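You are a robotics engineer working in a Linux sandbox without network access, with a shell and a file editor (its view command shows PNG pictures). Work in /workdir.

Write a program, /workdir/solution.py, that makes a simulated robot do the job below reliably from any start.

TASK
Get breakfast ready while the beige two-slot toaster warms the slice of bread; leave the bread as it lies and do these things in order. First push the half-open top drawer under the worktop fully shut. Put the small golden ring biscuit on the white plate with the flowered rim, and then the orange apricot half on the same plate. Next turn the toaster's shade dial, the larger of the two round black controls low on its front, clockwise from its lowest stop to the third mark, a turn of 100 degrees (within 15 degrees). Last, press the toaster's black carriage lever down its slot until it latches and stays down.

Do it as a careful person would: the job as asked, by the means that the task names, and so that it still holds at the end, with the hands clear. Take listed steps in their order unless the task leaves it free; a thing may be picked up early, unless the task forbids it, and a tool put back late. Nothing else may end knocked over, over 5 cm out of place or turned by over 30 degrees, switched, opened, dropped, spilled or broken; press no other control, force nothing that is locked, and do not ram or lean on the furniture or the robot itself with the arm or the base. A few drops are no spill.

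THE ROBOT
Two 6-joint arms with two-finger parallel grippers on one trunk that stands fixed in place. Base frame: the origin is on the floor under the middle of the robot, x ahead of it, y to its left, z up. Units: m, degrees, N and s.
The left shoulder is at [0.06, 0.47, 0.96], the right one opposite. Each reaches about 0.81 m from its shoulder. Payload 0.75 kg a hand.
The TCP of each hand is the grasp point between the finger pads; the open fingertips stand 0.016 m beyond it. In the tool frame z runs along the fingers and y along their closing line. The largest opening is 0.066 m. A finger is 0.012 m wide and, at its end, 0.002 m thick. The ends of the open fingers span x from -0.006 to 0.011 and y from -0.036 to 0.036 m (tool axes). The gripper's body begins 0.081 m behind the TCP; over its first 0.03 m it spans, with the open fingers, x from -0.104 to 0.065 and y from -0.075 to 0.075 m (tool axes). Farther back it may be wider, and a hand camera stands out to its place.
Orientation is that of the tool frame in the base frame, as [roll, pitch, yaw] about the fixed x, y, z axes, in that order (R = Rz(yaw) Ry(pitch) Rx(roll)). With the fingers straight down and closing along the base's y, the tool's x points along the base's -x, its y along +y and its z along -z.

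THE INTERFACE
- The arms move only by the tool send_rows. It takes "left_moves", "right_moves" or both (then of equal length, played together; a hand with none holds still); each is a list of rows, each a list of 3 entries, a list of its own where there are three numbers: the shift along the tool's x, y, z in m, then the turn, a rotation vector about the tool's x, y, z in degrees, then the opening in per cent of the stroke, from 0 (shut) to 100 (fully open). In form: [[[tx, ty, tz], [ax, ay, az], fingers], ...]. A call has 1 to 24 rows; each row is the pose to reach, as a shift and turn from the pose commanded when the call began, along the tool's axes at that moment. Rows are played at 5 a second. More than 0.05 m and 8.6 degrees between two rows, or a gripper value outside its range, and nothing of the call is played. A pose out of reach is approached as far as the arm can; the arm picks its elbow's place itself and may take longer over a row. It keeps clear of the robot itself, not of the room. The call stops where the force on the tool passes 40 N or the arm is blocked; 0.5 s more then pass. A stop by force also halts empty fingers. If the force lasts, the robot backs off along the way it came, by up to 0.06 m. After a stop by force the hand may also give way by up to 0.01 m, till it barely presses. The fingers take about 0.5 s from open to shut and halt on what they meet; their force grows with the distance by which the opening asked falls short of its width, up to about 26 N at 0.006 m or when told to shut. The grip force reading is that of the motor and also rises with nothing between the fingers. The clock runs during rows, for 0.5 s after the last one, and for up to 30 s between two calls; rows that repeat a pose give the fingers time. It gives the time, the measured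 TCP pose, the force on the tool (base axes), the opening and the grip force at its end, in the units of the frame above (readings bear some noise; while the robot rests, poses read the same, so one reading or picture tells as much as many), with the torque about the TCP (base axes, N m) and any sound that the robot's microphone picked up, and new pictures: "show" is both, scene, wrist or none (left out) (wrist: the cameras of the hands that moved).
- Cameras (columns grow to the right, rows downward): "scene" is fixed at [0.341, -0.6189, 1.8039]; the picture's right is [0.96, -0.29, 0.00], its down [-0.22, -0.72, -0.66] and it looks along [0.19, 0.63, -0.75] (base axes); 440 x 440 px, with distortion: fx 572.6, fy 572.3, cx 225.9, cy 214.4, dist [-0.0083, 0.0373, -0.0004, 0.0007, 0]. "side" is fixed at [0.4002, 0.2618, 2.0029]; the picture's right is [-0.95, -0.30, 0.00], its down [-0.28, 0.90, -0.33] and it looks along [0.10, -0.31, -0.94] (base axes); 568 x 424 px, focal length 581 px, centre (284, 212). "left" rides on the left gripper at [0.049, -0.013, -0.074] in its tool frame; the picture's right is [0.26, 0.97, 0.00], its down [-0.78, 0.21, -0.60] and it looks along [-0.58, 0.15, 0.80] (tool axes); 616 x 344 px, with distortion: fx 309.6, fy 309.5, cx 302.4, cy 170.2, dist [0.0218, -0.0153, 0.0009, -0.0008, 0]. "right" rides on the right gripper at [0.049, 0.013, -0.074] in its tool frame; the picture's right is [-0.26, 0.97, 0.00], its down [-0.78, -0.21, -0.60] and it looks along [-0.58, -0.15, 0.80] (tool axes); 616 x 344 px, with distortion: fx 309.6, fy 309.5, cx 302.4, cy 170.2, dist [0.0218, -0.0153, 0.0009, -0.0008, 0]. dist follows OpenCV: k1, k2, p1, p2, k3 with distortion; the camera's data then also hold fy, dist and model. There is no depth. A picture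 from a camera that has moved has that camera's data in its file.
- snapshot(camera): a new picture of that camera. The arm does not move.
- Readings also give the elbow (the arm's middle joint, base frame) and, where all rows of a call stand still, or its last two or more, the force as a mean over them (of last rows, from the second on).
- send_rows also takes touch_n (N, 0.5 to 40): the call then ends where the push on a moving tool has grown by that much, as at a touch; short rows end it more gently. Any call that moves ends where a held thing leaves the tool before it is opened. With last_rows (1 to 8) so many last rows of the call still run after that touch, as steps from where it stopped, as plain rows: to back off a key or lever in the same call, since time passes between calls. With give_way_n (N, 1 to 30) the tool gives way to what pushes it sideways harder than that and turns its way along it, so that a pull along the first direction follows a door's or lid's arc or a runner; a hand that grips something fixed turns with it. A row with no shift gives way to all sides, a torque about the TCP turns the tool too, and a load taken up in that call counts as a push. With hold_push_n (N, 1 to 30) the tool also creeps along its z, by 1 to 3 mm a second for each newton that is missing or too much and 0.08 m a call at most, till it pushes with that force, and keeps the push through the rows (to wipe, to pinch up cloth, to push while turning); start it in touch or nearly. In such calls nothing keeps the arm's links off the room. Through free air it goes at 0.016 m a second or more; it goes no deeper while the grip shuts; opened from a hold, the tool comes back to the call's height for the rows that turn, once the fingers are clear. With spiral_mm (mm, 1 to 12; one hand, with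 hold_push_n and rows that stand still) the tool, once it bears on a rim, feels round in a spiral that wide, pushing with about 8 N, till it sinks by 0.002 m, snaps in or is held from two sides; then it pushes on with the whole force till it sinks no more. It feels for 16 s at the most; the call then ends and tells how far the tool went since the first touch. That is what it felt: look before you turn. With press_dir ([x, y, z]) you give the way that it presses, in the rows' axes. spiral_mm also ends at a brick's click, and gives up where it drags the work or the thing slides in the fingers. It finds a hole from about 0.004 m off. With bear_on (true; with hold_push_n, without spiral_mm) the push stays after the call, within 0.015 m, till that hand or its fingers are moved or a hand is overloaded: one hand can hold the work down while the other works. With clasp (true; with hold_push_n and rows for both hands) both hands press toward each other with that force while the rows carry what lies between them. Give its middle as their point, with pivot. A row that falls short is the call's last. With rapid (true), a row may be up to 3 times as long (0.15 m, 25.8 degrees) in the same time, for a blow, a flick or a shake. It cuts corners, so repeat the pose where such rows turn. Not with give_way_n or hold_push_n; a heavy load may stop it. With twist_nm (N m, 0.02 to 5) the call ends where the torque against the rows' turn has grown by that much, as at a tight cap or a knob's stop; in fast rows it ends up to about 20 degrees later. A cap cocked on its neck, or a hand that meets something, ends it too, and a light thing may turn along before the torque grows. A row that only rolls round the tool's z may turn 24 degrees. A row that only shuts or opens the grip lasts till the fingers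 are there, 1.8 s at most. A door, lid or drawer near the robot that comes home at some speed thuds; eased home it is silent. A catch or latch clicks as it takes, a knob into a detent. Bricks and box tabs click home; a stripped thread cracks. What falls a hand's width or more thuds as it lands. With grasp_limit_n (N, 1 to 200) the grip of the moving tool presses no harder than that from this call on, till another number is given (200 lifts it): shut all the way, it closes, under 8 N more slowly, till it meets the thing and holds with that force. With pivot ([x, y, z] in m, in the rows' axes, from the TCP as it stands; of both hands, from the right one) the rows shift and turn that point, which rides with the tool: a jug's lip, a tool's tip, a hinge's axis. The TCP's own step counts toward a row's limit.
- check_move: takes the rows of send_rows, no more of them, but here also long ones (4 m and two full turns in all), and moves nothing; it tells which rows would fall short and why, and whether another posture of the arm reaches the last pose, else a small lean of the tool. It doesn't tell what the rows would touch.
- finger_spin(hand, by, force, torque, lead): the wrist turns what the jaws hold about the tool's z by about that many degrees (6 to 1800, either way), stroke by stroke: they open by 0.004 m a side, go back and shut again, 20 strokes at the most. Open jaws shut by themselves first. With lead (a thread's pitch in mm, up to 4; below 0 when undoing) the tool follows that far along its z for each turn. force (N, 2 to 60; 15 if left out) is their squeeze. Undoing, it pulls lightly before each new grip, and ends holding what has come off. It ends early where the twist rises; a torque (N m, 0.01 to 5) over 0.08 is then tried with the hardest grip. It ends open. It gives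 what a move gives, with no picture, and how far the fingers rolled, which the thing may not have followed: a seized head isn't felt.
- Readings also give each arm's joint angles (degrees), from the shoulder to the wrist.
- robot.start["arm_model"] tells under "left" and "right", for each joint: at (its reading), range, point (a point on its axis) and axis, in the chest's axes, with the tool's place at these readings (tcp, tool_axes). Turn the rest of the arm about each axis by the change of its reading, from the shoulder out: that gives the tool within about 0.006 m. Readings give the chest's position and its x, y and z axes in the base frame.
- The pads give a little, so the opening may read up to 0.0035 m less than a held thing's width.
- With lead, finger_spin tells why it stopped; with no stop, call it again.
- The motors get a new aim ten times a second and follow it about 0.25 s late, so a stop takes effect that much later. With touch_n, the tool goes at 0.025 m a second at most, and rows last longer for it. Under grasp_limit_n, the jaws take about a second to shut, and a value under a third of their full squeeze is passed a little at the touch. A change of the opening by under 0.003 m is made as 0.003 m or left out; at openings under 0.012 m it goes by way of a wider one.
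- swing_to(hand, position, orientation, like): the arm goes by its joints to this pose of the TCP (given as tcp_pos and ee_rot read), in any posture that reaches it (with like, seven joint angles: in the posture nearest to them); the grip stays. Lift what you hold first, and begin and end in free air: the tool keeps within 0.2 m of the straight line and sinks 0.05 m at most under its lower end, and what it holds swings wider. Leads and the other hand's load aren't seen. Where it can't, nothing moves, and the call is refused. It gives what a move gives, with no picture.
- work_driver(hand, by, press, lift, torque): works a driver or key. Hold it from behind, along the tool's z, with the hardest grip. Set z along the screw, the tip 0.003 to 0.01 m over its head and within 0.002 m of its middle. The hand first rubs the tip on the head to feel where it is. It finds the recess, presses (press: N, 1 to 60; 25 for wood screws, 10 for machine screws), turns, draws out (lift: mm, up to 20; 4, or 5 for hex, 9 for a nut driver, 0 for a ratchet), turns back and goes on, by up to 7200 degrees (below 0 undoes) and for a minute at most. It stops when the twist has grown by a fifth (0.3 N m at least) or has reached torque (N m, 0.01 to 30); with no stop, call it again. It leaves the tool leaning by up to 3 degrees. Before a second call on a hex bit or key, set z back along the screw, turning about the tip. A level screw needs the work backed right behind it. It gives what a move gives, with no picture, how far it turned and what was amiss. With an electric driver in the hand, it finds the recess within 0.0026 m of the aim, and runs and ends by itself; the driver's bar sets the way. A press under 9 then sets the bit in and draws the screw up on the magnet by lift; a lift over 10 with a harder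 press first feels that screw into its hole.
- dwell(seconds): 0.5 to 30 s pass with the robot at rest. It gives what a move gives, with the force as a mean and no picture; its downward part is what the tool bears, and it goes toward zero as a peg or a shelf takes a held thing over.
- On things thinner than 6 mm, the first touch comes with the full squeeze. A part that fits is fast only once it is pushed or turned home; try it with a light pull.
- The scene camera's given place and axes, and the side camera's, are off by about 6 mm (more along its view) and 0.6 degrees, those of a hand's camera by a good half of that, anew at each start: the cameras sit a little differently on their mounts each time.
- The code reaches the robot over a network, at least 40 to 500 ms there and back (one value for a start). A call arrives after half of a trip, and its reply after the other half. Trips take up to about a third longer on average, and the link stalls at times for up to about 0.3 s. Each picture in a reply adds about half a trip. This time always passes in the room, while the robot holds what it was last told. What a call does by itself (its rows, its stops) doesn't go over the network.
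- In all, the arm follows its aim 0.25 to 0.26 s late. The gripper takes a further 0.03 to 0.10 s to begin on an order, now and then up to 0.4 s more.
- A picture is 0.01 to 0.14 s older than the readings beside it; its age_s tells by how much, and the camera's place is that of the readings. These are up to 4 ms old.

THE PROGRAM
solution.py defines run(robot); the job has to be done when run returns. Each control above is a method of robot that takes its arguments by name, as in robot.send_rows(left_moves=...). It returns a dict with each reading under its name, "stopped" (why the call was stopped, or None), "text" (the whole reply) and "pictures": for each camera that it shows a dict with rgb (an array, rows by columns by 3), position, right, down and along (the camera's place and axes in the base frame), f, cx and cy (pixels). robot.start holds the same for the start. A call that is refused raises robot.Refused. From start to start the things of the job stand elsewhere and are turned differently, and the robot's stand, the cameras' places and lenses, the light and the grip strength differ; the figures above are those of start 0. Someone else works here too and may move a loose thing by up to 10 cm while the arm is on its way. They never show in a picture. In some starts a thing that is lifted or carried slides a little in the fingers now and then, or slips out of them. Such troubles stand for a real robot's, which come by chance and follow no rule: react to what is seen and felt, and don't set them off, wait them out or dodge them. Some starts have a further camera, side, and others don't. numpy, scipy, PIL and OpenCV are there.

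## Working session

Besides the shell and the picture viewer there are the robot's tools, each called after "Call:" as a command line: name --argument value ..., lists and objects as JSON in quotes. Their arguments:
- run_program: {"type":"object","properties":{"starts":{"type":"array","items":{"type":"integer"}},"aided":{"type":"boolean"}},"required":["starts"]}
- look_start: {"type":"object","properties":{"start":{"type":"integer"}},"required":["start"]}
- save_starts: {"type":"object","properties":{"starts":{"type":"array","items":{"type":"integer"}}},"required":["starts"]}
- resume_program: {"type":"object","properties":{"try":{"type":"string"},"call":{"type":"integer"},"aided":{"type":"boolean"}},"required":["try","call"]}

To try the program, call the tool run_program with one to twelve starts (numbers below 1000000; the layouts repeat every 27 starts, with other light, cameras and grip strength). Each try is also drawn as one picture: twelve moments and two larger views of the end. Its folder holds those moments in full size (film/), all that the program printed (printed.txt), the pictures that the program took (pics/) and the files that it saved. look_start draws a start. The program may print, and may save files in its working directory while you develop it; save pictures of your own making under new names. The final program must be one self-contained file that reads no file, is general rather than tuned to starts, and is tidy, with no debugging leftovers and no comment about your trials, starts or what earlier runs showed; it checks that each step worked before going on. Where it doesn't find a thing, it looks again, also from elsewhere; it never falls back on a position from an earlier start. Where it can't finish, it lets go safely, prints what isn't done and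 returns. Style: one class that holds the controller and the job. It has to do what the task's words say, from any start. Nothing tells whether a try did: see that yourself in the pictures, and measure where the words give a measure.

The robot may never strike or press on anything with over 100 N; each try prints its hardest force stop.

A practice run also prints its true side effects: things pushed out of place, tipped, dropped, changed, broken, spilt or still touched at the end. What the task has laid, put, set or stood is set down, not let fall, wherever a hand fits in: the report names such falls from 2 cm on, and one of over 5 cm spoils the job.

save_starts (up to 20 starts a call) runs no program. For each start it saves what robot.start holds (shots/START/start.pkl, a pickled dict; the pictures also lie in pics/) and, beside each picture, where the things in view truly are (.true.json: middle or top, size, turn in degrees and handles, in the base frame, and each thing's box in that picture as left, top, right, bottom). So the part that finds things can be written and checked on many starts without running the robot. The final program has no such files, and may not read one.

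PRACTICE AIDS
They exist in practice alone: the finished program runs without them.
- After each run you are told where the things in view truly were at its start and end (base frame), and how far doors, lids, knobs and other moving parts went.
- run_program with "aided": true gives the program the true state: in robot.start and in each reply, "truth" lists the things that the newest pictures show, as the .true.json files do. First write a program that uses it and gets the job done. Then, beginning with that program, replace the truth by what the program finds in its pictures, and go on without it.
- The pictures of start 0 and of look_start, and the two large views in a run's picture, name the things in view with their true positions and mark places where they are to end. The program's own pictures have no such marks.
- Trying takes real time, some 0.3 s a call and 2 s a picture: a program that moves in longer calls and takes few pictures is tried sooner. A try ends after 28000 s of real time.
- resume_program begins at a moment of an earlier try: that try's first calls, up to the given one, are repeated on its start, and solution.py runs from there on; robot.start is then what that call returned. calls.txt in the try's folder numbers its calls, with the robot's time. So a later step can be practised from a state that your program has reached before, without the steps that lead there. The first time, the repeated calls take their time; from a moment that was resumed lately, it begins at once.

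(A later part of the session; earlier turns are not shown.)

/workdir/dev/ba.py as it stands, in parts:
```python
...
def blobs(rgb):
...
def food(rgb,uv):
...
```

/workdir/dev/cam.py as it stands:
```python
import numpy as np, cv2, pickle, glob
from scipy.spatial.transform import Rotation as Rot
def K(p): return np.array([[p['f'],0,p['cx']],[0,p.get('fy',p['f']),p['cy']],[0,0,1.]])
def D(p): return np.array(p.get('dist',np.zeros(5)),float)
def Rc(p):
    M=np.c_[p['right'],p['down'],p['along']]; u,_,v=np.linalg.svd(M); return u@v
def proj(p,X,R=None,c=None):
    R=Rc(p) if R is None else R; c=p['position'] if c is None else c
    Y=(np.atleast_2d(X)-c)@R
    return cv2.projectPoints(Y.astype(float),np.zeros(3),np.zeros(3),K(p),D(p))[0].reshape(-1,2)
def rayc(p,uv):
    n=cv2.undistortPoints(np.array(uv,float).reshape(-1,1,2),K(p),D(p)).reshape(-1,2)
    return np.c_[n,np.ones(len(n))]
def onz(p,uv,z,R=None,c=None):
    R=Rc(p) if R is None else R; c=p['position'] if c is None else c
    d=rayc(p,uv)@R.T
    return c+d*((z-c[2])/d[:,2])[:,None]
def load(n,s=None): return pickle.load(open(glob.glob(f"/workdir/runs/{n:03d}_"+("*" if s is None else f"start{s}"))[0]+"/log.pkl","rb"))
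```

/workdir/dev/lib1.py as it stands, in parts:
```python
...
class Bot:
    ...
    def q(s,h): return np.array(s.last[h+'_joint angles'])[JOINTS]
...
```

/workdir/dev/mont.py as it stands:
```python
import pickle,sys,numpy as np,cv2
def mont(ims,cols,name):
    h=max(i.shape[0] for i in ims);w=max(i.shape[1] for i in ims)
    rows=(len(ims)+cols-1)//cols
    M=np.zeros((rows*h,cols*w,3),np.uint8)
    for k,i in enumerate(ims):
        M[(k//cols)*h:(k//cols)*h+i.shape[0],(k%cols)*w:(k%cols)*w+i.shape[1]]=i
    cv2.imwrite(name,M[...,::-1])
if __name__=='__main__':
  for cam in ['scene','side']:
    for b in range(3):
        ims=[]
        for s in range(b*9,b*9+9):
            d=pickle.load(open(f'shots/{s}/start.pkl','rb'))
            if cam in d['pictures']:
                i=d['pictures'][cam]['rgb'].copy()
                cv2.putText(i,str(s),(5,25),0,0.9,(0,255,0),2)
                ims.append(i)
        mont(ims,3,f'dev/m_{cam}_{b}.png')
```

View /workdir/dev/a.png

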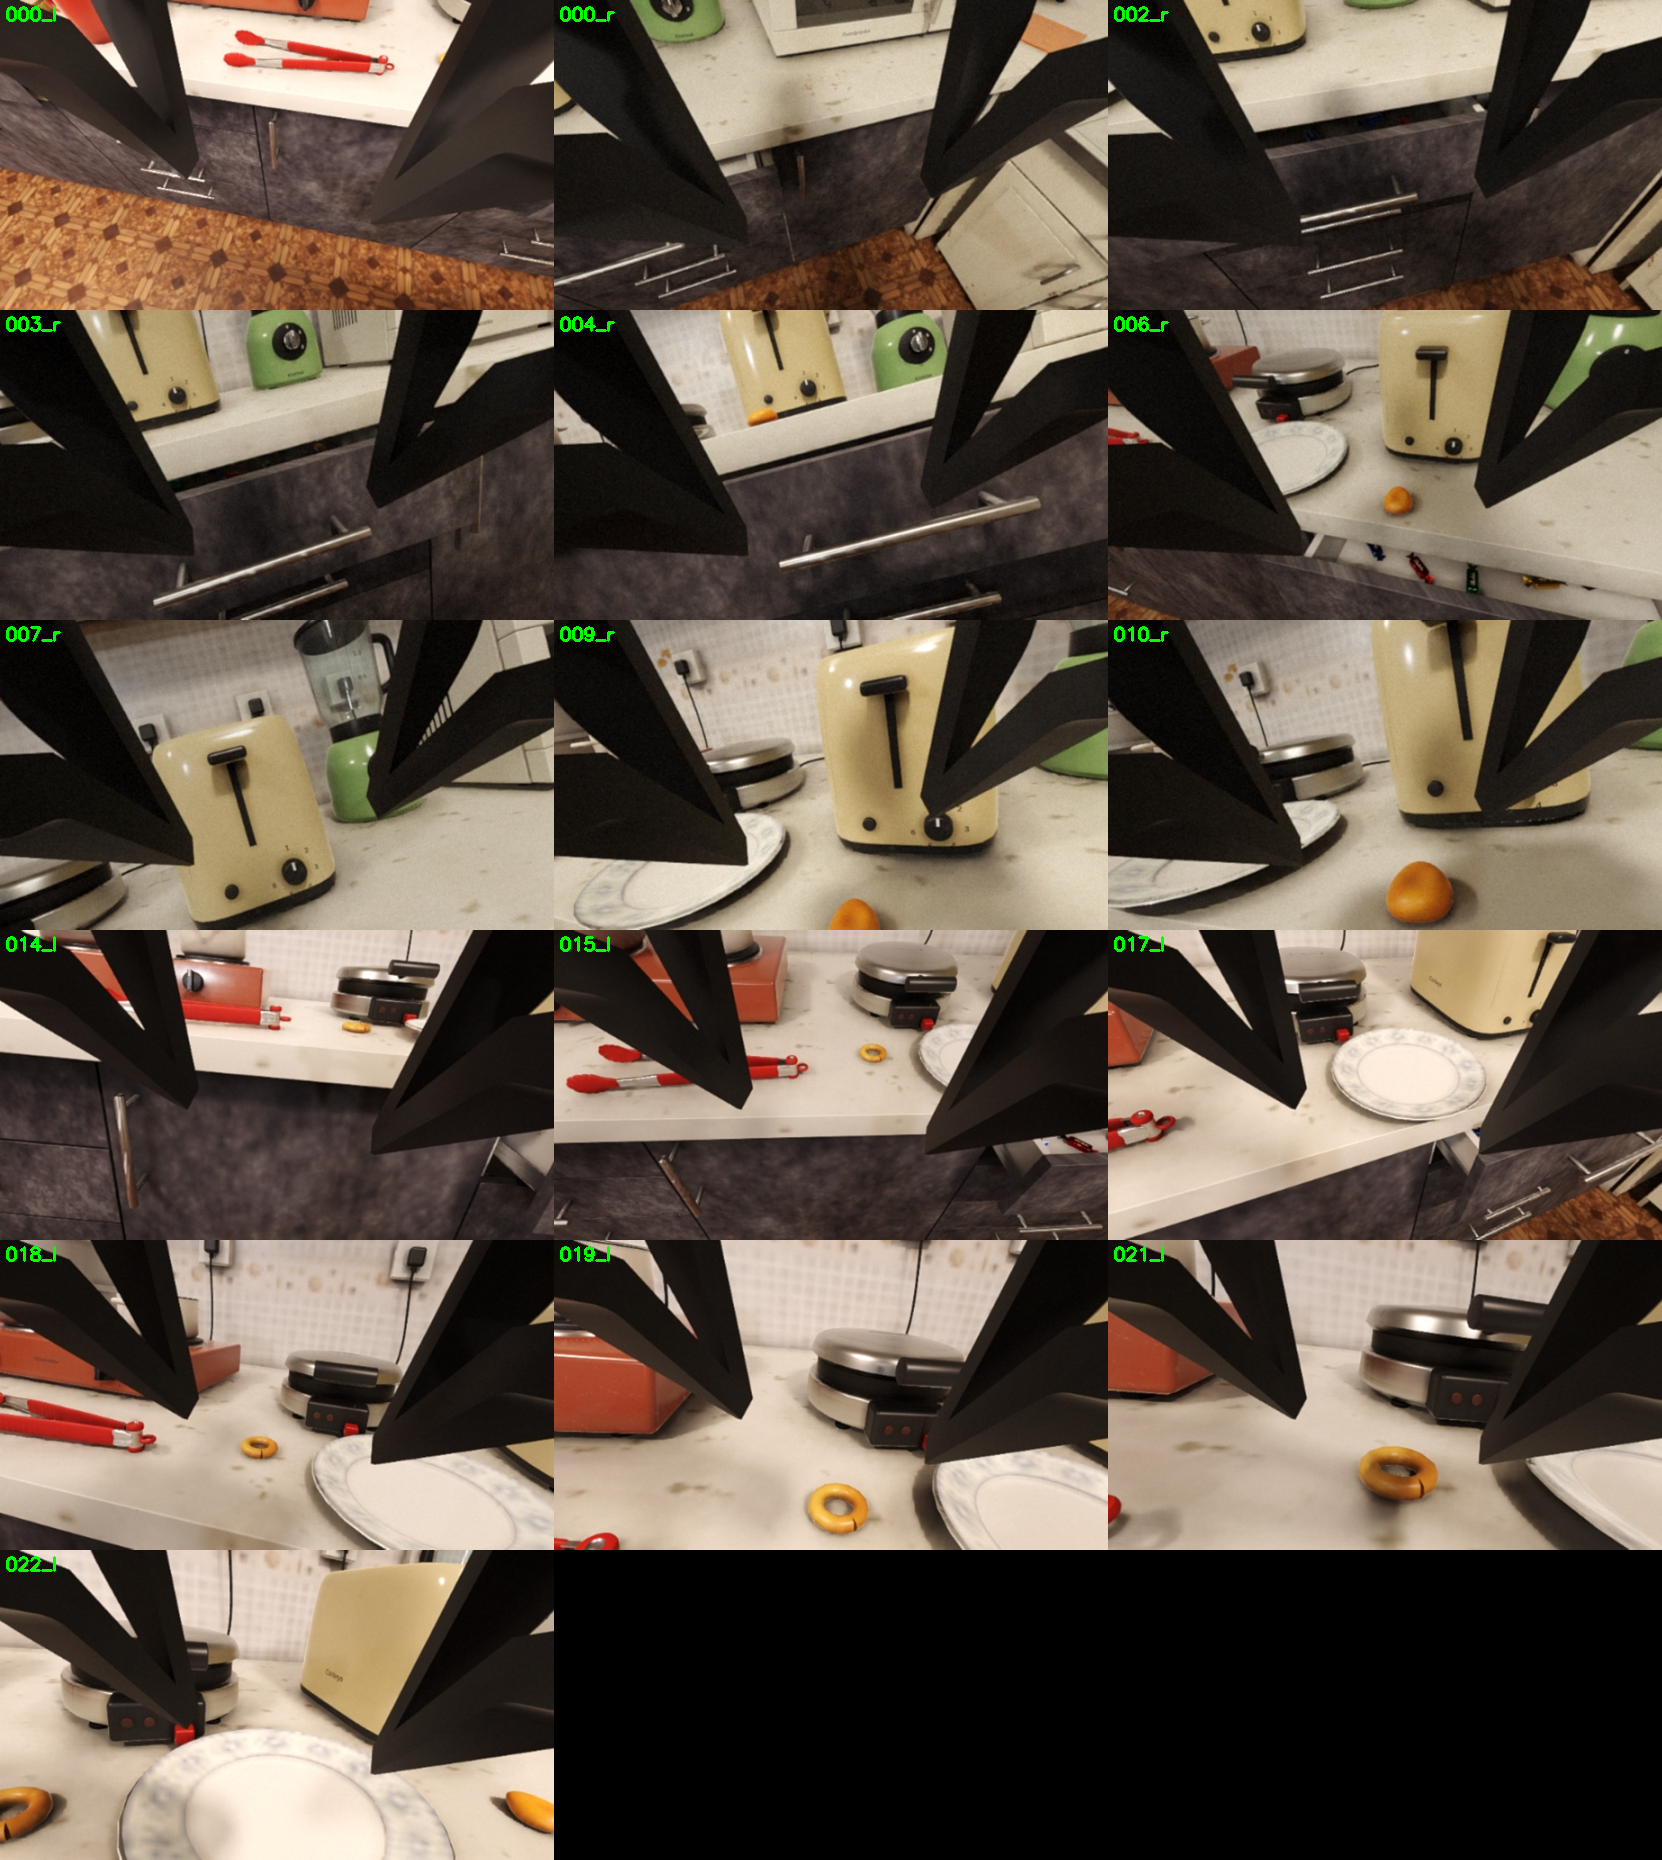

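View /workdir/start0/pics/000_scene.png

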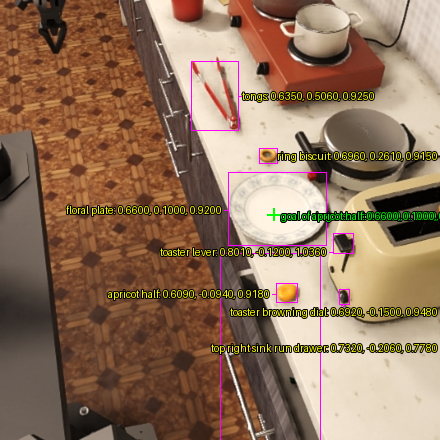

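```bash
cd /workdir; cat > dev/cal.py <<'EOF'
import sys,time; sys.path.insert(0,'/workdir/dev')
from cam import *
from ba import blobs, food
from scipy.optimize import least_squares
np.set_printoptions(suppress=True,linewidth=200)
JOINTS=[0,1,3,4,5,6]
def rot(v): return cv2.Rodrigues(np.radians(np.asarray(v,float)))[0]
class Arm:
    def __init__(s,start,h):
        m=start['arm_model'][h]; c=np.array(start['chest position']); ax=np.array(m['axis'])[JOINTS]
        s.m=(np.array(m['at'])[JOINTS],np.array(m['point'])[JOINTS]+c,ax/np.linalg.norm(ax,axis=1)[:,None],np.array(m['tcp'])+c,Rot.from_matrix(np.array(m['tool_axes']).T).as_matrix())
        p,R=s.fk(np.array(start[h+'_joint angles'])[JOINTS]); pic=start['pictures'][h]
        s.mp=R.T@(pic['position']-p); s.mR=R.T@Rc(pic)
    def fk(s,q):
        at,pt,ax,tcp,R0=s.m; R=np.eye(3); t=np.zeros(3)
        for i in range(6):
            P=R@pt[i]+t; R=R@rot(ax[i]*(q[i]-at[i])); t=P-R@pt[i]
        return R@tcp+t,R@R0
    def cam(s,q,x):
        p,R=s.fk(q+x[:6]); return p+R@(s.mp+x[6:9]*1e-3),R@s.mR@rot(x[9:12])
SIG=np.array([1.3,.4,.4,3,1.5,3.5,2.5,2.5,2.5,.25,.25,.25])
def feats(P,ct=0.02):
    sift=cv2.SIFT_create(contrastThreshold=ct); F=[]
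    mx=np.max([p['rgb'].max(2) for p in P],0); free=cv2.erode((cv2.GaussianBlur(mx,(0,0),1)>110).astype(np.uint8),np.ones((11,11)))
    for p in P:
        g=cv2.cvtColor(p['rgb'],cv2.COLOR_RGB2GRAY); g=cv2.GaussianBlur(g,(0,0),0.6)
        k,d=sift.detectAndCompute(g,free); d=np.sqrt(d/d.sum(1,keepdims=True))
        r=rayc(p,[np.array(a.pt)-.25 for a in k]); F.append((r/np.linalg.norm(r,axis=1)[:,None],d))
    return F
def pairs(F):
    bf=cv2.BFMatcher(); M=[]
    for a in range(len(F)):
        for b in range(a+1,len(F)):
            m=np.array([(x.queryIdx,x.trainIdx) for x,y in bf.knnMatch(F[a][1],F[b][1],k=2) if x.distance<0.75*y.distance])
            if len(m)<10: continue
            A=F[a][0][m[:,0]]; B=F[b][0][m[:,1]]
            E,inl=cv2.findEssentialMat(A[:,:2]/A[:,2:],B[:,:2]/B[:,2:],np.eye(3),cv2.RANSAC,0.999,1.0/310)
            if inl is None or inl.sum()<10: continue
            M+=[(a,b,*x,*y) for x,y in zip(A[inl.ravel()>0],B[inl.ravel()>0])]
    return np.array(M)
def epi(M,C,R):
    a=M[:,0].astype(int); b=M[:,1].astype(int)
    A=np.einsum('nij,nj->ni',R[a],M[:,2:5]); B=np.einsum('nij,nj->ni',R[b],M[:,5:8]); t=C[b]-C[a]
    return 310*(np.cross(t,A)*B).sum(1)/np.sqrt((np.cross(t,A)**2).sum(1)+(np.cross(t,B)**2).sum(1)+1e-8)
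def views(L,h):
    V=[r for t,r,c in L if h in r.get('pictures',{})]
    return [r['pictures'][h] for r in V],[np.array(r[h+'_joint angles'])[JOINTS] for r in V]
def anchors(L,h,P):
    T={t['name']:t for t in L[0][1]['truth']}; O=[]
    dial=np.array(T['toaster browning dial']['centre']); anch=[dial,dial+[0.0035,0.06,0],np.array(T['apricot half']['centre']),np.array(T['ring biscuit']['centre'])]
    for a,p in enumerate(P):
        B=blobs(p['rgb'])
        for j,dia in((0,0.022),(1,0.012)):
            uv=proj(p,anch[j])[0]; sz=310*dia/np.linalg.norm(anch[j]-p['position'])
            ok=[b for b in B if np.linalg.norm(b[:2]-uv)<55 and 0.78<b[2]/sz<1.25]
            if len(ok)==1 and h=='right' and (anch[j]-p['position'])@p['along']>0.05: O.append((a,j,*rayc(p,ok[0][:2])[0,:2],*anch[j]))
        for j in (2,3):
            if (anch[j]-p['position'])@p['along']>0.05:
                u=food(p['rgb'],proj(p,anch[j])[0])
                if u is not None: O.append((a,j,*rayc(p,u)[0,:2],*anch[j]))
    return np.array(O)
def fit(arm,Q,M,O=None,x=np.zeros(12)):
    def res(x):
        C,R=map(np.array,zip(*[arm.cam(q,x) for q in Q])); r=[epi(M,C,R)]
        if O is not None:
            a=O[:,0].astype(int); y=np.einsum('nji,nj->ni',R[a],O[:,4:7]-C[a]); r.append(((y[:,:2]/y[:,2:]-O[:,2:4])*310*np.where(O[:,1:2]<2,1,.5)).ravel())
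        return np.concatenate(r)
    for sc in(10,3,1,.6):
        def f(x):
            r=res(x); return np.r_[np.sign(r)*sc*np.sqrt(np.log1p((r/sc)**2))/.6,x/SIG]
        o=least_squares(f,x,diff_step=None,x_scale=SIG,method='lm',max_nfev=400); x=o.x
    return x,np.sqrt(np.diag(np.linalg.inv(o.jac.T@o.jac))),res(x)
if __name__=='__main__':
  for h in('right','left'):
    for s in range(10):
        L=load(7,s); arm=Arm(L[0][1],h); P,Q=views(L,h); t0=time.time()
        M=pairs(feats(P)); x,sd,r=fit(arm,Q,M); t1=time.time()
        O=anchors(L,h,P); xa,sda,ra=fit(arm,Q,M,O,x)
        print(h,s,len(M),len(O),'med',np.median(abs(r)).round(2),np.median(abs(ra[len(M):])).round(2),'x',xa.round(1),'err',(x-xa).round(1),round(t1-t0,1))
    print('sd',sd.round(2),sda.round(2))
EOF
python3 dev/cal.py
```

```text
right 0 304 15 med 0.73 0.76 x [ 1.4  0.3 -0.4 -3.4 -1.3  5.7 -1.5  0.1  0.7 -0.2  0.3  0.3] err [-1.4 -0.6 -0.1 -0.1  0.1  0.  -1.4  1.3 -2.3 -0.   0.  -0. ] 3.4
right 1 214 17 med 0.48 0.41 x [ 0.7 -0.2  0.2 -0.9 -1.4  4.5 -1.3 -2.1 -2.3 -0.5 -0.1 -0. ] err [-0.7  0.3  0.2  0.  -0.3  0.2 -0.5 -0.2  3.1  0.2 -0.1 -0.1] 1.5
right 2 217 18 med 0.15 0.33 x [ 0.5 -0.2  0.2 -1.3 -0.  -4.2 -8.   1.1  4.3  0.4 -0.1 -0.1] err [-0.5  0.2  0.1  0.  -0.  -0.   1.4  0.1  0.7 -0.1 -0.1 -0. ] 1.3
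right 3 295 18 med 0.28 0.61 x [-0.5  0.1 -0.   1.4  0.6  0.6 -5.3  0.3  2.   0.3  0.3  0.2] err [ 0.5 -0.2 -0.  -0.   0.2 -0.1  1.9  0.4 -1.7 -0.2  0.1  0.1] 1.3
right 4 188 19 med 0.21 0.11 x [ 0.5 -0.1 -0.  -1.2 -0.2 -2.3  2.3  2.5 -3.  -0.1 -0.  -0.1] err [-0.5  0.2  0.1  0.  -0.2 -0.   0.   0.1  0.8 -0.  -0.  -0. ] 1.3
right 5 297 12 med 0.19 0.44 x [-0.6  0.1  0.1  1.9 -1.2  4.3 -4.9  1.2  5.2  0.1  0.2  0.2] err [ 0.6 -0.1 -0.  -0.  -0.   0.1 -1.2 -0.8 -1.3  0.1 -0.   0. ] 1.4
right 6 132 19 med 0.44 0.27 x [-0.9 -0.1 -0.2  2.1  0.6  0.2 -2.4  0.1  0.6 -0.  -0.1 -0.1] err [ 0.9  0.8  1.2 -2.4  0.6 17.7  0.5  0.2 -0.4 -0.   0.1  0.2] 1.4
right 7 386 11 med 0.13 0.49 x [-2.2 -0.1  0.3  4.5  1.2 -0.7 -1.6  0.9 -4.9 -0.1  0.3  0.2] err [ 2.2  0.7  0.1  0.1 -0.1  0.2  1.2  0.4  0.9 -0.1 -0.1 -0.1] 1.7
right 8 311 11 med 0.14 0.49 x [-1.5 -0.  -0.1  3.3  1.3 -3.4  1.7 -2.8 -1.9  0.5  0.1  0.1] err [ 1.5 -0.   0.1  0.   0.  -0.1  2.   1.7  1.5 -0.2 -0.  -0. ] 1.5
right 9 294 15 med 0.31 0.47 x [-0.1 -0.2  0.2  1.1 -1.5  2.5 -1.9  0.2 -2.8 -0.   0.2  0.2] err [ 0.1  0.3 -0.1 -0.  -0.2 -0.  -1.8  1.6  1.7  0.  -0.1 -0.1] 1.8
sd [1.3  0.32 0.27 0.04 0.12 0.27 1.14 1.43 1.67 0.17 0.19 0.22] [0.08 0.17 0.21 0.02 0.08 0.26 0.8  1.19 1.16 0.14 0.18 0.21]
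left 0 249 6 med 0.27 0.52 x [-0.4 -0.4 -0.2  0.2  3.4 -2.8  1.5 -1.3  2.3  0.4 -0.1 -0.1] err [ 0.4 -0.1 -0.  -0.   0.  -0.  -0.4  0.3 -0.1 -0.  -0.  -0. ] 1.4
left 1 367 5 med 0.27 0.18 x [-1.  -0.2  0.3  2.2 -0.2 -0.7 -3.9  0.5  6.5  0.3 -0.1 -0.1] err [ 1.  -0.2 -0.  -0.   0.  -0.  -0.7 -0.3 -0.7  0.  -0.  -0. ] 1.2
left 2 316 7 med 0.36 0.18 x [-0.9  0.2 -0.6  2.6  1.4 -2.8  4.   1.9 -4.8 -0.3  0.1  0.1] err [ 0.9 -0.1 -0.1 -0.   0.  -0.  -0.4 -0.1 -0.   0.   0.   0. ] 1.8
left 3 476 5 med 0.3 0.27 x [ 0.5  0.5 -1.  -0.3 -0.2 -0.6 -3.2  4.4  3.7 -0.3  0.1  0. ] err [-0.5 -0.1 -0.  -0.   0.  -0.  -0.1  0.1 -0.3  0.  -0.  -0. ] 1.3
left 4 485 5 med 0.37 0.28 x [ 0.7  0.4 -0.4 -2.5  0.1 -0.6 -0.2  2.7 -3.1  0.1  0.2  0.1] err [-0.7  0.5  0.1  0.  -0.1  0.1  0.6  1.   1.  -0.   0.   0. ] 1.5
left 5 245 8 med 0.26 0.96 x [ 0.2 -0.6  0.1 -0.9  2.1 -3.5 -5.2  2.2  0.7 -0.2  0.3  0.2] err [-0.2  0.3  0.1  0.   0.1  0.1  1.2 -0.3 -0.2 -0.1  0.   0. ] 1.2
left 6 354 7 med 0.23 0.43 x [ 1.1 -0.1  0.2 -2.7  0.6 -2.7 -1.6  2.6 -4.2  0.1  0.   0. ] err [-1.1  0.5  0.2  0.  -0.1  0.1  1.5  0.6  1.7 -0.1  0.1  0. ] 1.3
left 7 260 6 med 0.29 0.85 x [-0.9 -0.6  0.1  1.9  2.3 -1.  -0.4 -3.9 -4.6  0.2 -0.2 -0.1] err [ 0.9  0.5  0.2  0.1 -0.2  0.1  1.8  0.8  1.9 -0.1  0.1  0. ] 1.3
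left 8 372 5 med 0.23 0.32 x [ 0.6 -0.2  0.2 -2.   1.1  1.2 -1.1  2.7  3.1 -0.3 -0.2 -0.2] err [-0.6  0.2  0.1  0.  -0.   0.   0.8  0.5  0.6 -0.   0.   0. ] 1.7
left 9 341 5 med 0.31 0.48 x [-0.9 -0.5  0.5  1.3  1.2  0.4 -1.1 -2.5 -1.   0.5  0.   0. ] err [ 0.9  0.1  0.1  0.  -0.   0.   0.7  0.3  0.6 -0.  -0.  -0. ] 1.7
sd [1.3  0.26 0.16 0.03 0.09 0.26 0.96 0.95 1.06 0.08 0.16 0.21] [0.09 0.18 0.15 0.03 0.08 0.25 0.9  0.91 0.93 0.08 0.16 0.21]
```

```bash
cd /workdir; cat > dev/t3.py <<'EOF'
from cal import *
from mont import mont
ims=[]
for h in('right','left'):
  for s in (0,2,6):
    L=load(7,s); P,Q=views(L,h); arm=Arm(L[0][1],h)
    mx=np.max([p['rgb'] for p in P],0).copy()
    mx=cv2.resize(mx,None,fx=2,fy=2,interpolation=cv2.INTER_CUBIC)
    for sy in(-1,1):
      for x in(-.006,.006,.011):
        for y in (.033,.036):
          u=proj(P[0],np.array([x,sy*y,.016]),arm.mR,arm.mp)[0]*2+.5; cv2.circle(mx,tuple(map(int,u)),2,(0,255,0),-1)
    ims.append(mx[100:400,300:900])
mont(ims,3,'/workdir/dev/a.png')
EOF
python3 dev/t3.py
```

```text
(no output)
```

View /workdir/dev/a.png

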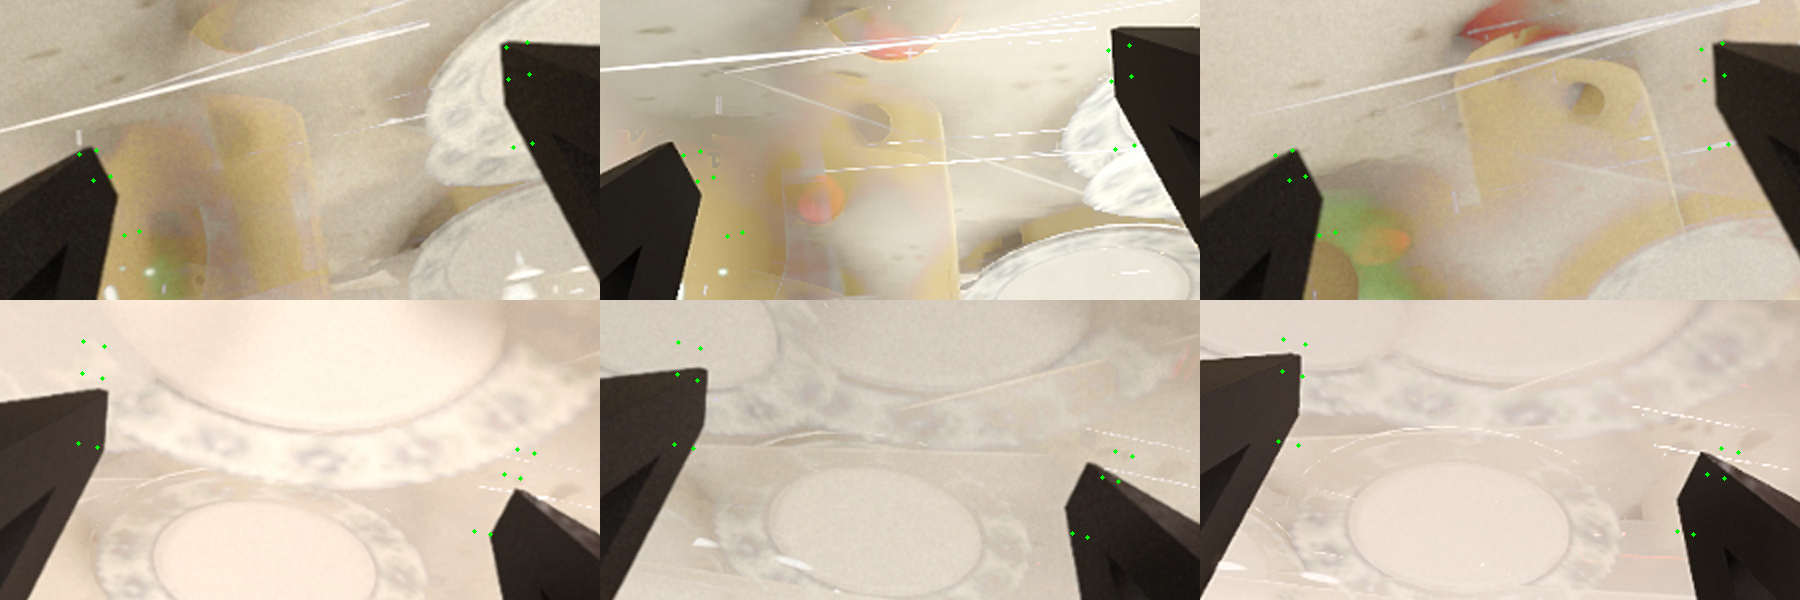

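```bash
cd /workdir; cat > dev/t4.py <<'EOF'
from cal import *
import cal
def tips(P,arm,TIP=(.008,.033,.016)):
    mx=np.max([p['rgb'].max(2) for p in P],0).astype(np.float32); out=[]
    for sy in(-1,1):
        c=np.array(TIP)*[1,sy,1]; u,v=proj(P[0],np.array([c,c+np.array([1,-sy*.9,.3])*1e-3]),arm.mR,arm.mp); d=(v-u)/np.linalg.norm(v-u)
        w=cv2.resize(cv2.getRectSubPix(mx,(81,81),tuple(u)),None,fx=4,fy=4,interpolation=cv2.INTER_CUBIC)
        lo,hi=np.percentile(w,[3,70]); m=(w<(lo+hi)/2).astype(np.uint8)
        n,lab,st,_=cv2.connectedComponentsWithStats(m); k=1+st[1:,4].argmax()
        pts=(np.argwhere(lab==k)[:,::-1]+.5)/4-.5-40+u; sc=pts@d
        out.append(pts[sc>sc.max()-1].mean(0))
    return np.array(out)
if __name__=='__main__':
  D_=[]
  for h in('right','left'):
    for s in range(10):
        L=load(7,s); arm=Arm(L[0][1],h); P,Q=views(L,h)
        M=pairs(feats(P)); O=anchors(L,h,P); xa,sda,ra=fit(arm,Q,M,O)
        D_.append((h,s,arm.mp,arm.mR,xa,rayc(P[0],tips(P,arm))[:,:2]))
  def res(t):
    r=[]
    for h,s,mp,mR,x,u in D_:
        y=(np.array([t*[1,-1,1],t])*1e-3-mp-x[6:9]*1e-3)@(mR@rot(x[9:])); r.append((y[:,:2]/y[:,2:]-u).ravel()*310)
    return np.array(r)
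  o=least_squares(lambda t:res(t).ravel(),[8,33,16]); print(o.x); print(res(o.x).round(1))
  o=least_squares(lambda t:res(np.r_[t,16]).ravel(),[8,33]); print(o.x, res(np.r_[o.x,16]).std(0),res(np.r_[o.x,16]).mean(0))
  # mount from tips alone vs BA
  t=np.r_[o.x,16]
  for h,s,mp,mR,x,u in D_:
    f=lambda m:(lambda y:(y[:,:2]/y[:,2:]-u).ravel()*310)((np.array([t*[1,-1,1],t])*1e-3-mp-m*1e-3)@mR)
    o=least_squares(f,np.zeros(3)); print(h,s,o.x.round(1),x[6:9].round(1),o.fun.round(1))
EOF
python3 dev/t4.py
```

```text
[ 6.52082251 34.64156338 19.31226205]
[[  2.1   5.3   3.6   4.4]
 [  7.   -1.3  -0.2   1.3]
 [  1.9   0.3   1.    1.7]
 [  0.9  -6.2  -1.2  -7.6]
 [ -3.    5.2  -0.5   6.1]
 [  3.9   0.9  -0.5   1.9]
 [ -0.8   2.3  -1.8   4. ]
 [ -6.8  -6.6  -8.6  -8.7]
 [  0.9  -0.9   0.8  -0.4]
 [  3.    3.8   2.6   4.6]
 [ -1.3  -3.3   0.7  -3.1]
 [  4.1  -4.7   4.9  -5.6]
 [ -9.6   0.7  -4.3   1.4]
 [-14.3   6.9 -12.9   4.4]
 [  5.9  -3.3   5.7  -3.4]
 [  4.1   6.3  -1.5   3.6]
 [ -5.1  -7.9  -2.9  -5.3]
 [  0.2   2.2   1.6   1.3]
 [ -2.3   2.8   1.2   2. ]
 [  4.7  -6.1   8.1  -4. ]]
[ 7.93255467 33.50209801] [5.27311834 4.49831208 4.95147966 4.35168324] [-0.43645751  0.21627975 -0.15912041  0.34256973]
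right 0 [-3.2  0.9 -1.2] [-1.5  0.1  0.7] [ 0.1  0.2 -0.  -0.2]
right 1 [-3.6 -2.   0.6] [-1.3 -2.1 -2.3] [-0.1 -0.3  0.1  0.3]
right 2 [-7.6  0.9  4.4] [-8.   1.1  4.3] [-0.1 -0.4  0.1  0.3]
right 3 [-3.6  0.9  4. ] [-5.3  0.3  2. ] [ 0.1  0.3 -0.1 -0.3]
right 4 [ 1.3  1.  -5.6] [ 2.3  2.5 -3. ] [-0.1 -0.4  0.1  0.4]
right 5 [-5.9  1.4  6.5] [-4.9  1.2  5.2] [-0.  -0.1  0.   0.1]
right 6 [-3.2 -1.2  0.2] [-2.4  0.1  0.6] [-0.1 -0.5  0.1  0.4]
right 7 [ 0.6 -0.8 -3.2] [-1.6  0.9 -4.9] [ 0.1  0.6 -0.1 -0.5]
right 8 [ 2.4 -2.5 -1.4] [ 1.7 -2.8 -1.9] [-0.1 -0.5  0.1  0.4]
right 9 [-3.4  0.7 -3.4] [-1.9  0.2 -2.8] [-0.1 -0.3  0.1  0.3]
left 0 [ 3.  -1.6  2.1] [ 1.5 -1.3  2.3] [-0.1  0.4  0.1 -0.4]
left 1 [-1.8  1.5  6.8] [-3.9  0.5  6.5] [-0.2  0.9  0.3 -1. ]
left 2 [ 3.7  0.3 -7.6] [ 4.   1.9 -4.8] [ 0. -0. -0.  0.]
left 3 [-5.9  1.5  2.3] [-3.2  4.4  3.7] [-0.2  0.8  0.2 -0.8]
left 4 [ 1.5  5.  -2.7] [-0.2  2.7 -3.1] [-0.   0.1  0.  -0.1]
left 5 [-7.   4.   1.7] [-5.2  2.2  0.7] [-0.  0.  0. -0.]
left 6 [ 0.5  1.2 -4. ] [-1.6  2.6 -4.2] [ 0.2 -0.7 -0.2  0.7]
left 7 [-0.3 -3.5 -5.4] [-0.4 -3.9 -4.6] [-0.2  0.6  0.2 -0.7]
left 8 [-1.6  2.5  0.8] [-1.1  2.7  3.1] [-0.2  0.8  0.2 -0.9]
left 9 [ 2.4 -0.7 -1.8] [-1.1 -2.5 -1. ] [ 0.1 -0.2 -0.1  0.3]
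```

```bash
cd /workdir; cat shots/0/pics/*scene*.true.json | head -c 1500; ls shots/0 shots/0/pics; cat > dev/t5.py <<'EOF'
from cal import *
import json
from mont import mont
def tint(rgb):
    f=cv2.GaussianBlur(rgb.astype(np.float32),(0,0),0.8)+4
    b=f[...,2]; w=np.median(f[b>=np.percentile(b,90)],axis=0)
    f=f/w
    return f[...,0],f[...,1]/f[...,0],1-f[...,2]/f[...,0],w
def truth(s):
    T={}
    for f in glob.glob(f'/workdir/shots/{s}/pics/*.true.json'):
        j=json.load(open(f))
        for t in (j if isinstance(j,list) else j['things']): T[t['name']]=t
    return T
if __name__=='__main__':
  ims=[]
  for s in range(40):
    S=pickle.load(open(f'shots/{s}/start.pkl','rb')); T=truth(s); row=[]
    for cam in('scene','side'):
        p=S['pictures'][cam]
        for n in('ring biscuit','apricot half'):
            u=proj(p,np.array(T[n]['centre']))[0]
            row.append(cv2.resize(cv2.getRectSubPix(p['rgb'],(50,50),tuple(u)),None,fx=2,fy=2,interpolation=cv2.INTER_CUBIC))
    ims.append(np.hstack(row))
  mont(ims,4,'dev/a.png')
EOF
python3 dev/t5.py
```

```text
{"time_s": 0.0, "things": [{"name": "top right sink run drawer", "centre": [0.732, -0.206, 0.778], "handles": [[0.487, -0.206, 0.796]], "moves": "slides", "axis": [-1.0, 0.0, 0.0], "now": 0.09, "shut_open": [0.0, 0.475], "box": [220, 253, 320, 441]}, {"name": "ring biscuit", "centre": [0.696, 0.261, 0.915], "size": [0.039, 0.045, 0.011], "yaw": -159.0, "tilt": 0, "foot_top_z": [0.91, 0.921], "box": [259, 148, 277, 163]}, {"name": "floral plate", "centre": [0.66, 0.1, 0.92], "size": [0.2, 0.2, 0.021], "yaw": 90.0, "tilt": 0, "foot_top_z": [0.91, 0.931], "box": [228, 172, 326, 245]}, {"name": "apricot half", "centre": [0.609, -0.094, 0.918], "size": [0.041, 0.035, 0.017], "yaw": 25.0, "tilt": 0, "foot_top_z":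 [0.91, 0.927], "box": [276, 283, 297, 302]}, {"name": "toaster browning dial", "centre": [0.692, -0.15, 0.948], "handles": [[0.691, -0.15, 0.948]], "moves": "turns", "axis": [1.0, 0.0, 0.0], "pivot": [0.698, -0.15, 0.948], "now": 0.0, "shut_open": [0.0, 250.0], "box": [339, 289, 349, 304]}, {"name": "toaster lever", "centre": [0.801, -0.12, 1.036], "handles": [[0.682, -0.12, 1.073]], "moves": "slides", "axis": [0.0, 0.0, -1.0], "now": -0.0, "shut_open": [0.0, 0.076], "box": [333, 233, 353, 253]}, {"name": "tongs", "centre": [0.635, 0.506, 0.925], "size": [0.269, 0.045, 0.03], "yaw": 90.0, "tilt": 0, "foot_top_z": [0.91, 0.94], "handles": [[0.65, 0.474, 0.925]], "box": [191, 61, 238, 130]}]}shots/0:
pics
start.pkl

shots/0/pics:
000_left.json
000_left.png
000_left.true.json
000_right.json
000_right.png
000_right.true.json
000_scene.json
000_scene.png
000_scene.true.json
000_side.json
000_side.png
000_side.true.json
```

View /workdir/dev/a.png

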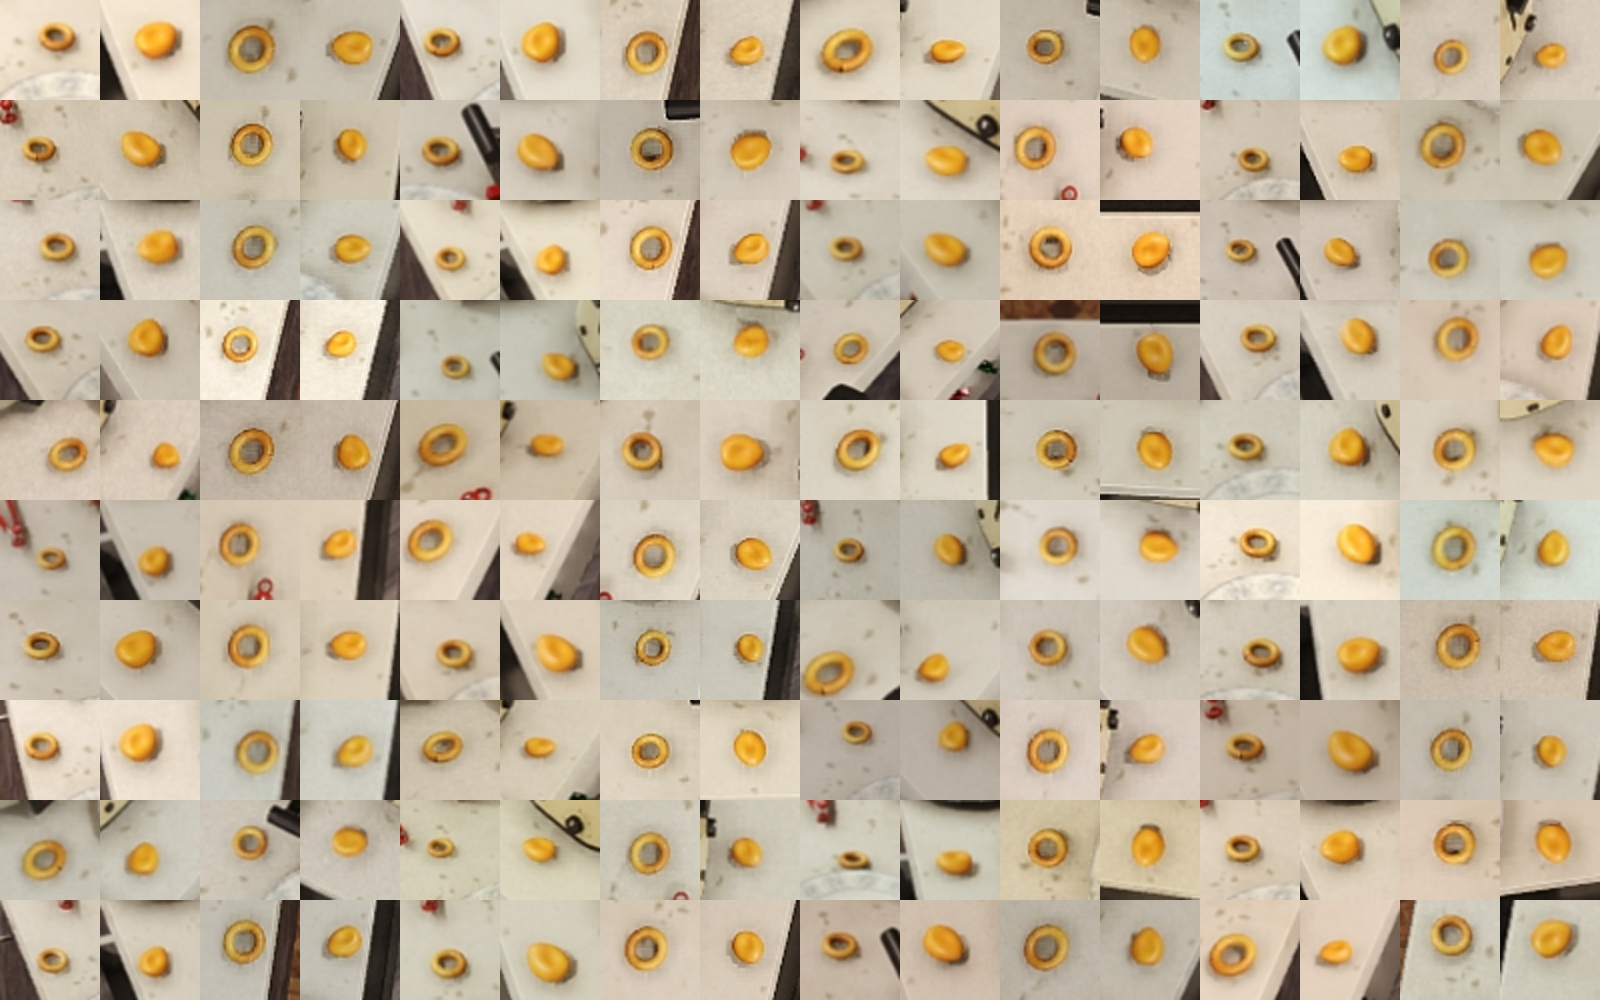

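```bash
cd /workdir; cat > dev/t6.py <<'EOF'
from t5 import *
for s in range(27):
    T=truth(s); c=lambda n:np.array(T[n]['centre'][:2]) if n in T else np.array([np.nan]*2)
    b,a,p,t,d=c('ring biscuit'),c('apricot half'),c('floral plate'),c('tongs'),c('toaster browning dial')
    print(s,'b',b,'a',a,'p',p,'|b-p|',np.linalg.norm(b-p).round(3),'|a-p|',np.linalg.norm(a-p).round(3),'tongs end-b',(t[1]-.135-b[1]).round(3),(t[0]-b[0]).round(3),'a-dial',(a-d).round(3),'reach',np.linalg.norm(b-[.06,.47]).round(3),np.linalg.norm(a-[.06,-.47]).round(3),np.linalg.norm(a-[.06,.47]).round(3),T.get('top right sink run drawer',{}).get('now'))
S=pickle.load(open('shots/0/start.pkl','rb')); print(S['arm_model']['left']['range'], S['arm_model']['left']['point']); print(S.keys()); print({k:v for k,v in S['pictures']['side'].items() if k!='rgb'})
EOF
python3 dev/t6.py
```

```text
0 b [0.696 0.261] a [ 0.609 -0.094] p [0.66 0.1 ] |b-p| 0.165 |a-p| 0.201 tongs end-b 0.11 -0.061 a-dial [-0.083  0.056] reach 0.669 0.665 0.787 0.09
1 b [0.599 0.232] a [ 0.608 -0.163] p [0.66 0.05] |b-p| 0.192 |a-p| 0.219 tongs end-b 0.089 0.036 a-dial [-0.084  0.037] reach 0.589 0.628 0.837 0.09
2 b [0.722 0.274] a [ 0.627 -0.11 ] p [0.66 0.1 ] |b-p| 0.185 |a-p| 0.213 tongs end-b 0.097 -0.087 a-dial [-0.065  0.04 ] reach 0.69 0.672 0.811 0.09
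3 b [0.717 0.297] a [ 0.655 -0.129] p [0.66 0.1 ] |b-p| 0.205 |a-p| 0.229 tongs end-b 0.074 -0.082 a-dial [-0.037  0.021] reach 0.679 0.686 0.844 0.09
4 b [0.661 0.305] a [ 0.627 -0.14 ] p [0.652 0.108] |b-p| 0.197 |a-p| 0.249 tongs end-b 0.066 -0.026 a-dial [-0.065  0.01 ] reach 0.623 0.656 0.833 0.09
5 b [0.73  0.248] a [ 0.636 -0.072] p [0.66 0.1 ] |b-p| 0.164 |a-p| 0.174 tongs end-b 0.123 -0.095 a-dial [-0.056  0.078] reach 0.706 0.7 0.791 0.09
6 b [0.688 0.323] a [ 0.651 -0.134] p [0.66 0.1 ] |b-p| 0.225 |a-p| 0.234 tongs end-b 0.048 -0.053 a-dial [-0.041  0.016] reach 0.645 0.68 0.845 0.09
7 b [0.675 0.249] a [ 0.614 -0.105] p [0.66 0.1 ] |b-p| 0.15 |a-p| 0.21 tongs end-b 0.122 -0.04 a-dial [-0.078  0.045] reach 0.654 0.663 0.798 0.09
8 b [0.671 0.229] a [ 0.612 -0.096] p [0.66 0.05] |b-p| 0.179 |a-p| 0.154 tongs end-b 0.092 -0.036 a-dial [-0.08   0.104] reach 0.657 0.667 0.791 0.09
9 b [0.601 0.28 ] a [ 0.599 -0.073] p [0.66 0.1 ] |b-p| 0.189 |a-p| 0.183 tongs end-b 0.091 0.034 a-dial [-0.093  0.077] reach 0.573 0.669 0.765 0.09
10 b [0.646 0.279] a [ 0.607 -0.154] p [0.66 0.1 ] |b-p| 0.18 |a-p| 0.259 tongs end-b 0.092 -0.011 a-dial [-0.085 -0.004] reach 0.616 0.632 0.83 0.09
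11 b [0.723 0.308] a [ 0.622 -0.087] p [0.66 0.1 ] |b-p| 0.217 |a-p| 0.191 tongs end-b 0.063 -0.088 a-dial [-0.07   0.063] reach 0.683 0.68 0.791 0.09
12 b [0.613 0.279] a [ 0.613 -0.124] p [0.66 0.1 ] |b-p| 0.185 |a-p| 0.229 tongs end-b 0.092 0.022 a-dial [-0.079  0.026] reach 0.585 0.652 0.812 0.09
13 b [0.724 0.292] a [ 0.656 -0.108] p [0.66 0.1 ] |b-p| 0.202 |a-p| 0.208 tongs end-b 0.079 -0.089 a-dial [-0.036  0.042] reach 0.687 0.697 0.83 0.09
14 b [0.606 0.32 ] a [ 0.602 -0.093] p [0.66 0.1 ] |b-p| 0.227 |a-p| 0.202 tongs end-b 0.051 0.029 a-dial [-0.09   0.057] reach 0.566 0.66 0.781 0.09
15 b [0.635 0.269] a [ 0.613 -0.057] p [0.66 0.1 ] |b-p| 0.171 |a-p| 0.164 tongs end-b 0.102 0.0 a-dial [-0.079  0.093] reach 0.609 0.69 0.764 0.09
16 b [0.709 0.264] a [ 0.6   -0.112] p [0.66 0.1 ] |b-p| 0.171 |a-p| 0.22 tongs end-b 0.107 -0.074 a-dial [-0.092  0.038] reach 0.681 0.648 0.794 0.09
17 b [0.716 0.329] a [ 0.637 -0.138] p [0.66 0.1 ] |b-p| 0.236 |a-p| 0.239 tongs end-b 0.042 -0.081 a-dial [-0.055  0.012] reach 0.671 0.666 0.838 0.09
18 b [0.676 0.284] a [ 0.612 -0.088] p [0.66 0.1 ] |b-p| 0.185 |a-p| 0.194 tongs end-b 0.087 -0.041 a-dial [-0.08   0.062] reach 0.643 0.671 0.785 0.09
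19 b [0.679 0.254] a [ 0.656 -0.095] p [0.66 0.1 ] |b-p| 0.155 |a-p| 0.195 tongs end-b 0.117 -0.044 a-dial [-0.036  0.055] reach 0.656 0.704 0.821 0.09
20 b [0.684 0.327] a [ 0.596 -0.088] p [0.655 0.118] |b-p| 0.211 |a-p| 0.214 tongs end-b 0.044 -0.049 a-dial [-0.096  0.062] reach 0.64 0.658 0.774 0.09
21 b [0.623 0.312] a [ 0.607 -0.139] p [0.66 0.1 ] |b-p| 0.215 |a-p| 0.245 tongs end-b 0.059 0.012 a-dial [-0.085  0.011] reach 0.585 0.639 0.819 0.09
22 b [0.685 0.303] a [ 0.652 -0.109] p [0.66 0.1 ] |b-p| 0.205 |a-p| 0.209 tongs end-b 0.068 -0.05 a-dial [-0.04   0.041] reach 0.647 0.693 0.828 0.09
23 b [0.678 0.256] a [ 0.648 -0.103] p [0.66 0.1 ] |b-p| 0.157 |a-p| 0.203 tongs end-b 0.115 -0.043 a-dial [-0.044  0.047] reach 0.654 0.693 0.821 0.09
24 b [0.714 0.304] a [ 0.622 -0.143] p [0.66 0.1 ] |b-p| 0.211 |a-p| 0.246 tongs end-b 0.067 -0.079 a-dial [-0.07   0.007] reach 0.675 0.65 0.832 0.09
25 b [0.638 0.257] a [ 0.596 -0.129] p [0.66 0.1 ] |b-p| 0.159 |a-p| 0.238 tongs end-b 0.114 -0.003 a-dial [-0.096  0.021] reach 0.616 0.635 0.804 0.09
26 b [0.688 0.286] a [ 0.638 -0.149] p [0.66 0.1 ] |b-p| 0.188 |a-p| 0.25 tongs end-b 0.085 -0.053 a-dial [-0.054  0.001] reach 0.654 0.661 0.847 0.09
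[[-175.0, 175.0], [-104.0, 70.0], [0.0, 0.0], [2.0, 178.0], [-175.0, 175.0], [-105.0, 126.0], [-175.0, 175.0]] [[0.06, 0.47, -0.0481], [0.06, 0.47, 0.0], [0.06, 0.47, 0.0], [0.0173, 0.4699, 0.3029], [0.207, 0.4704, 0.3663], [0.3018, 0.4706, 0.398], [0.3012, 0.4706, 0.2933]]
dict_keys(['stopped', 'text', 'time', 'left_tcp_pos', 'left_ee_rot', 'left_force', 'left_torque', 'left_gripper_width', 'left_finger_force', 'left_joint angles', 'left_elbow', 'right_tcp_pos', 'right_ee_rot', 'right_force', 'right_torque', 'right_gripper_width', 'right_finger_force', 'right_joint angles', 'right_elbow', 'chest position', 'chest axes', 'pictures', 'arm_model'])
{'position': array([0.4002, 0.2618, 2.0029]), 'right': array([-0.9536, -0.301 ,  0.    ]), 'down': array([-0.2841,  0.9002, -0.3301]), 'along': array([ 0.0993, -0.3147, -0.944 ]), 'f': 581.0, 'cx': 284.0, 'cy': 212.0, 'age_s': 0.029}
```

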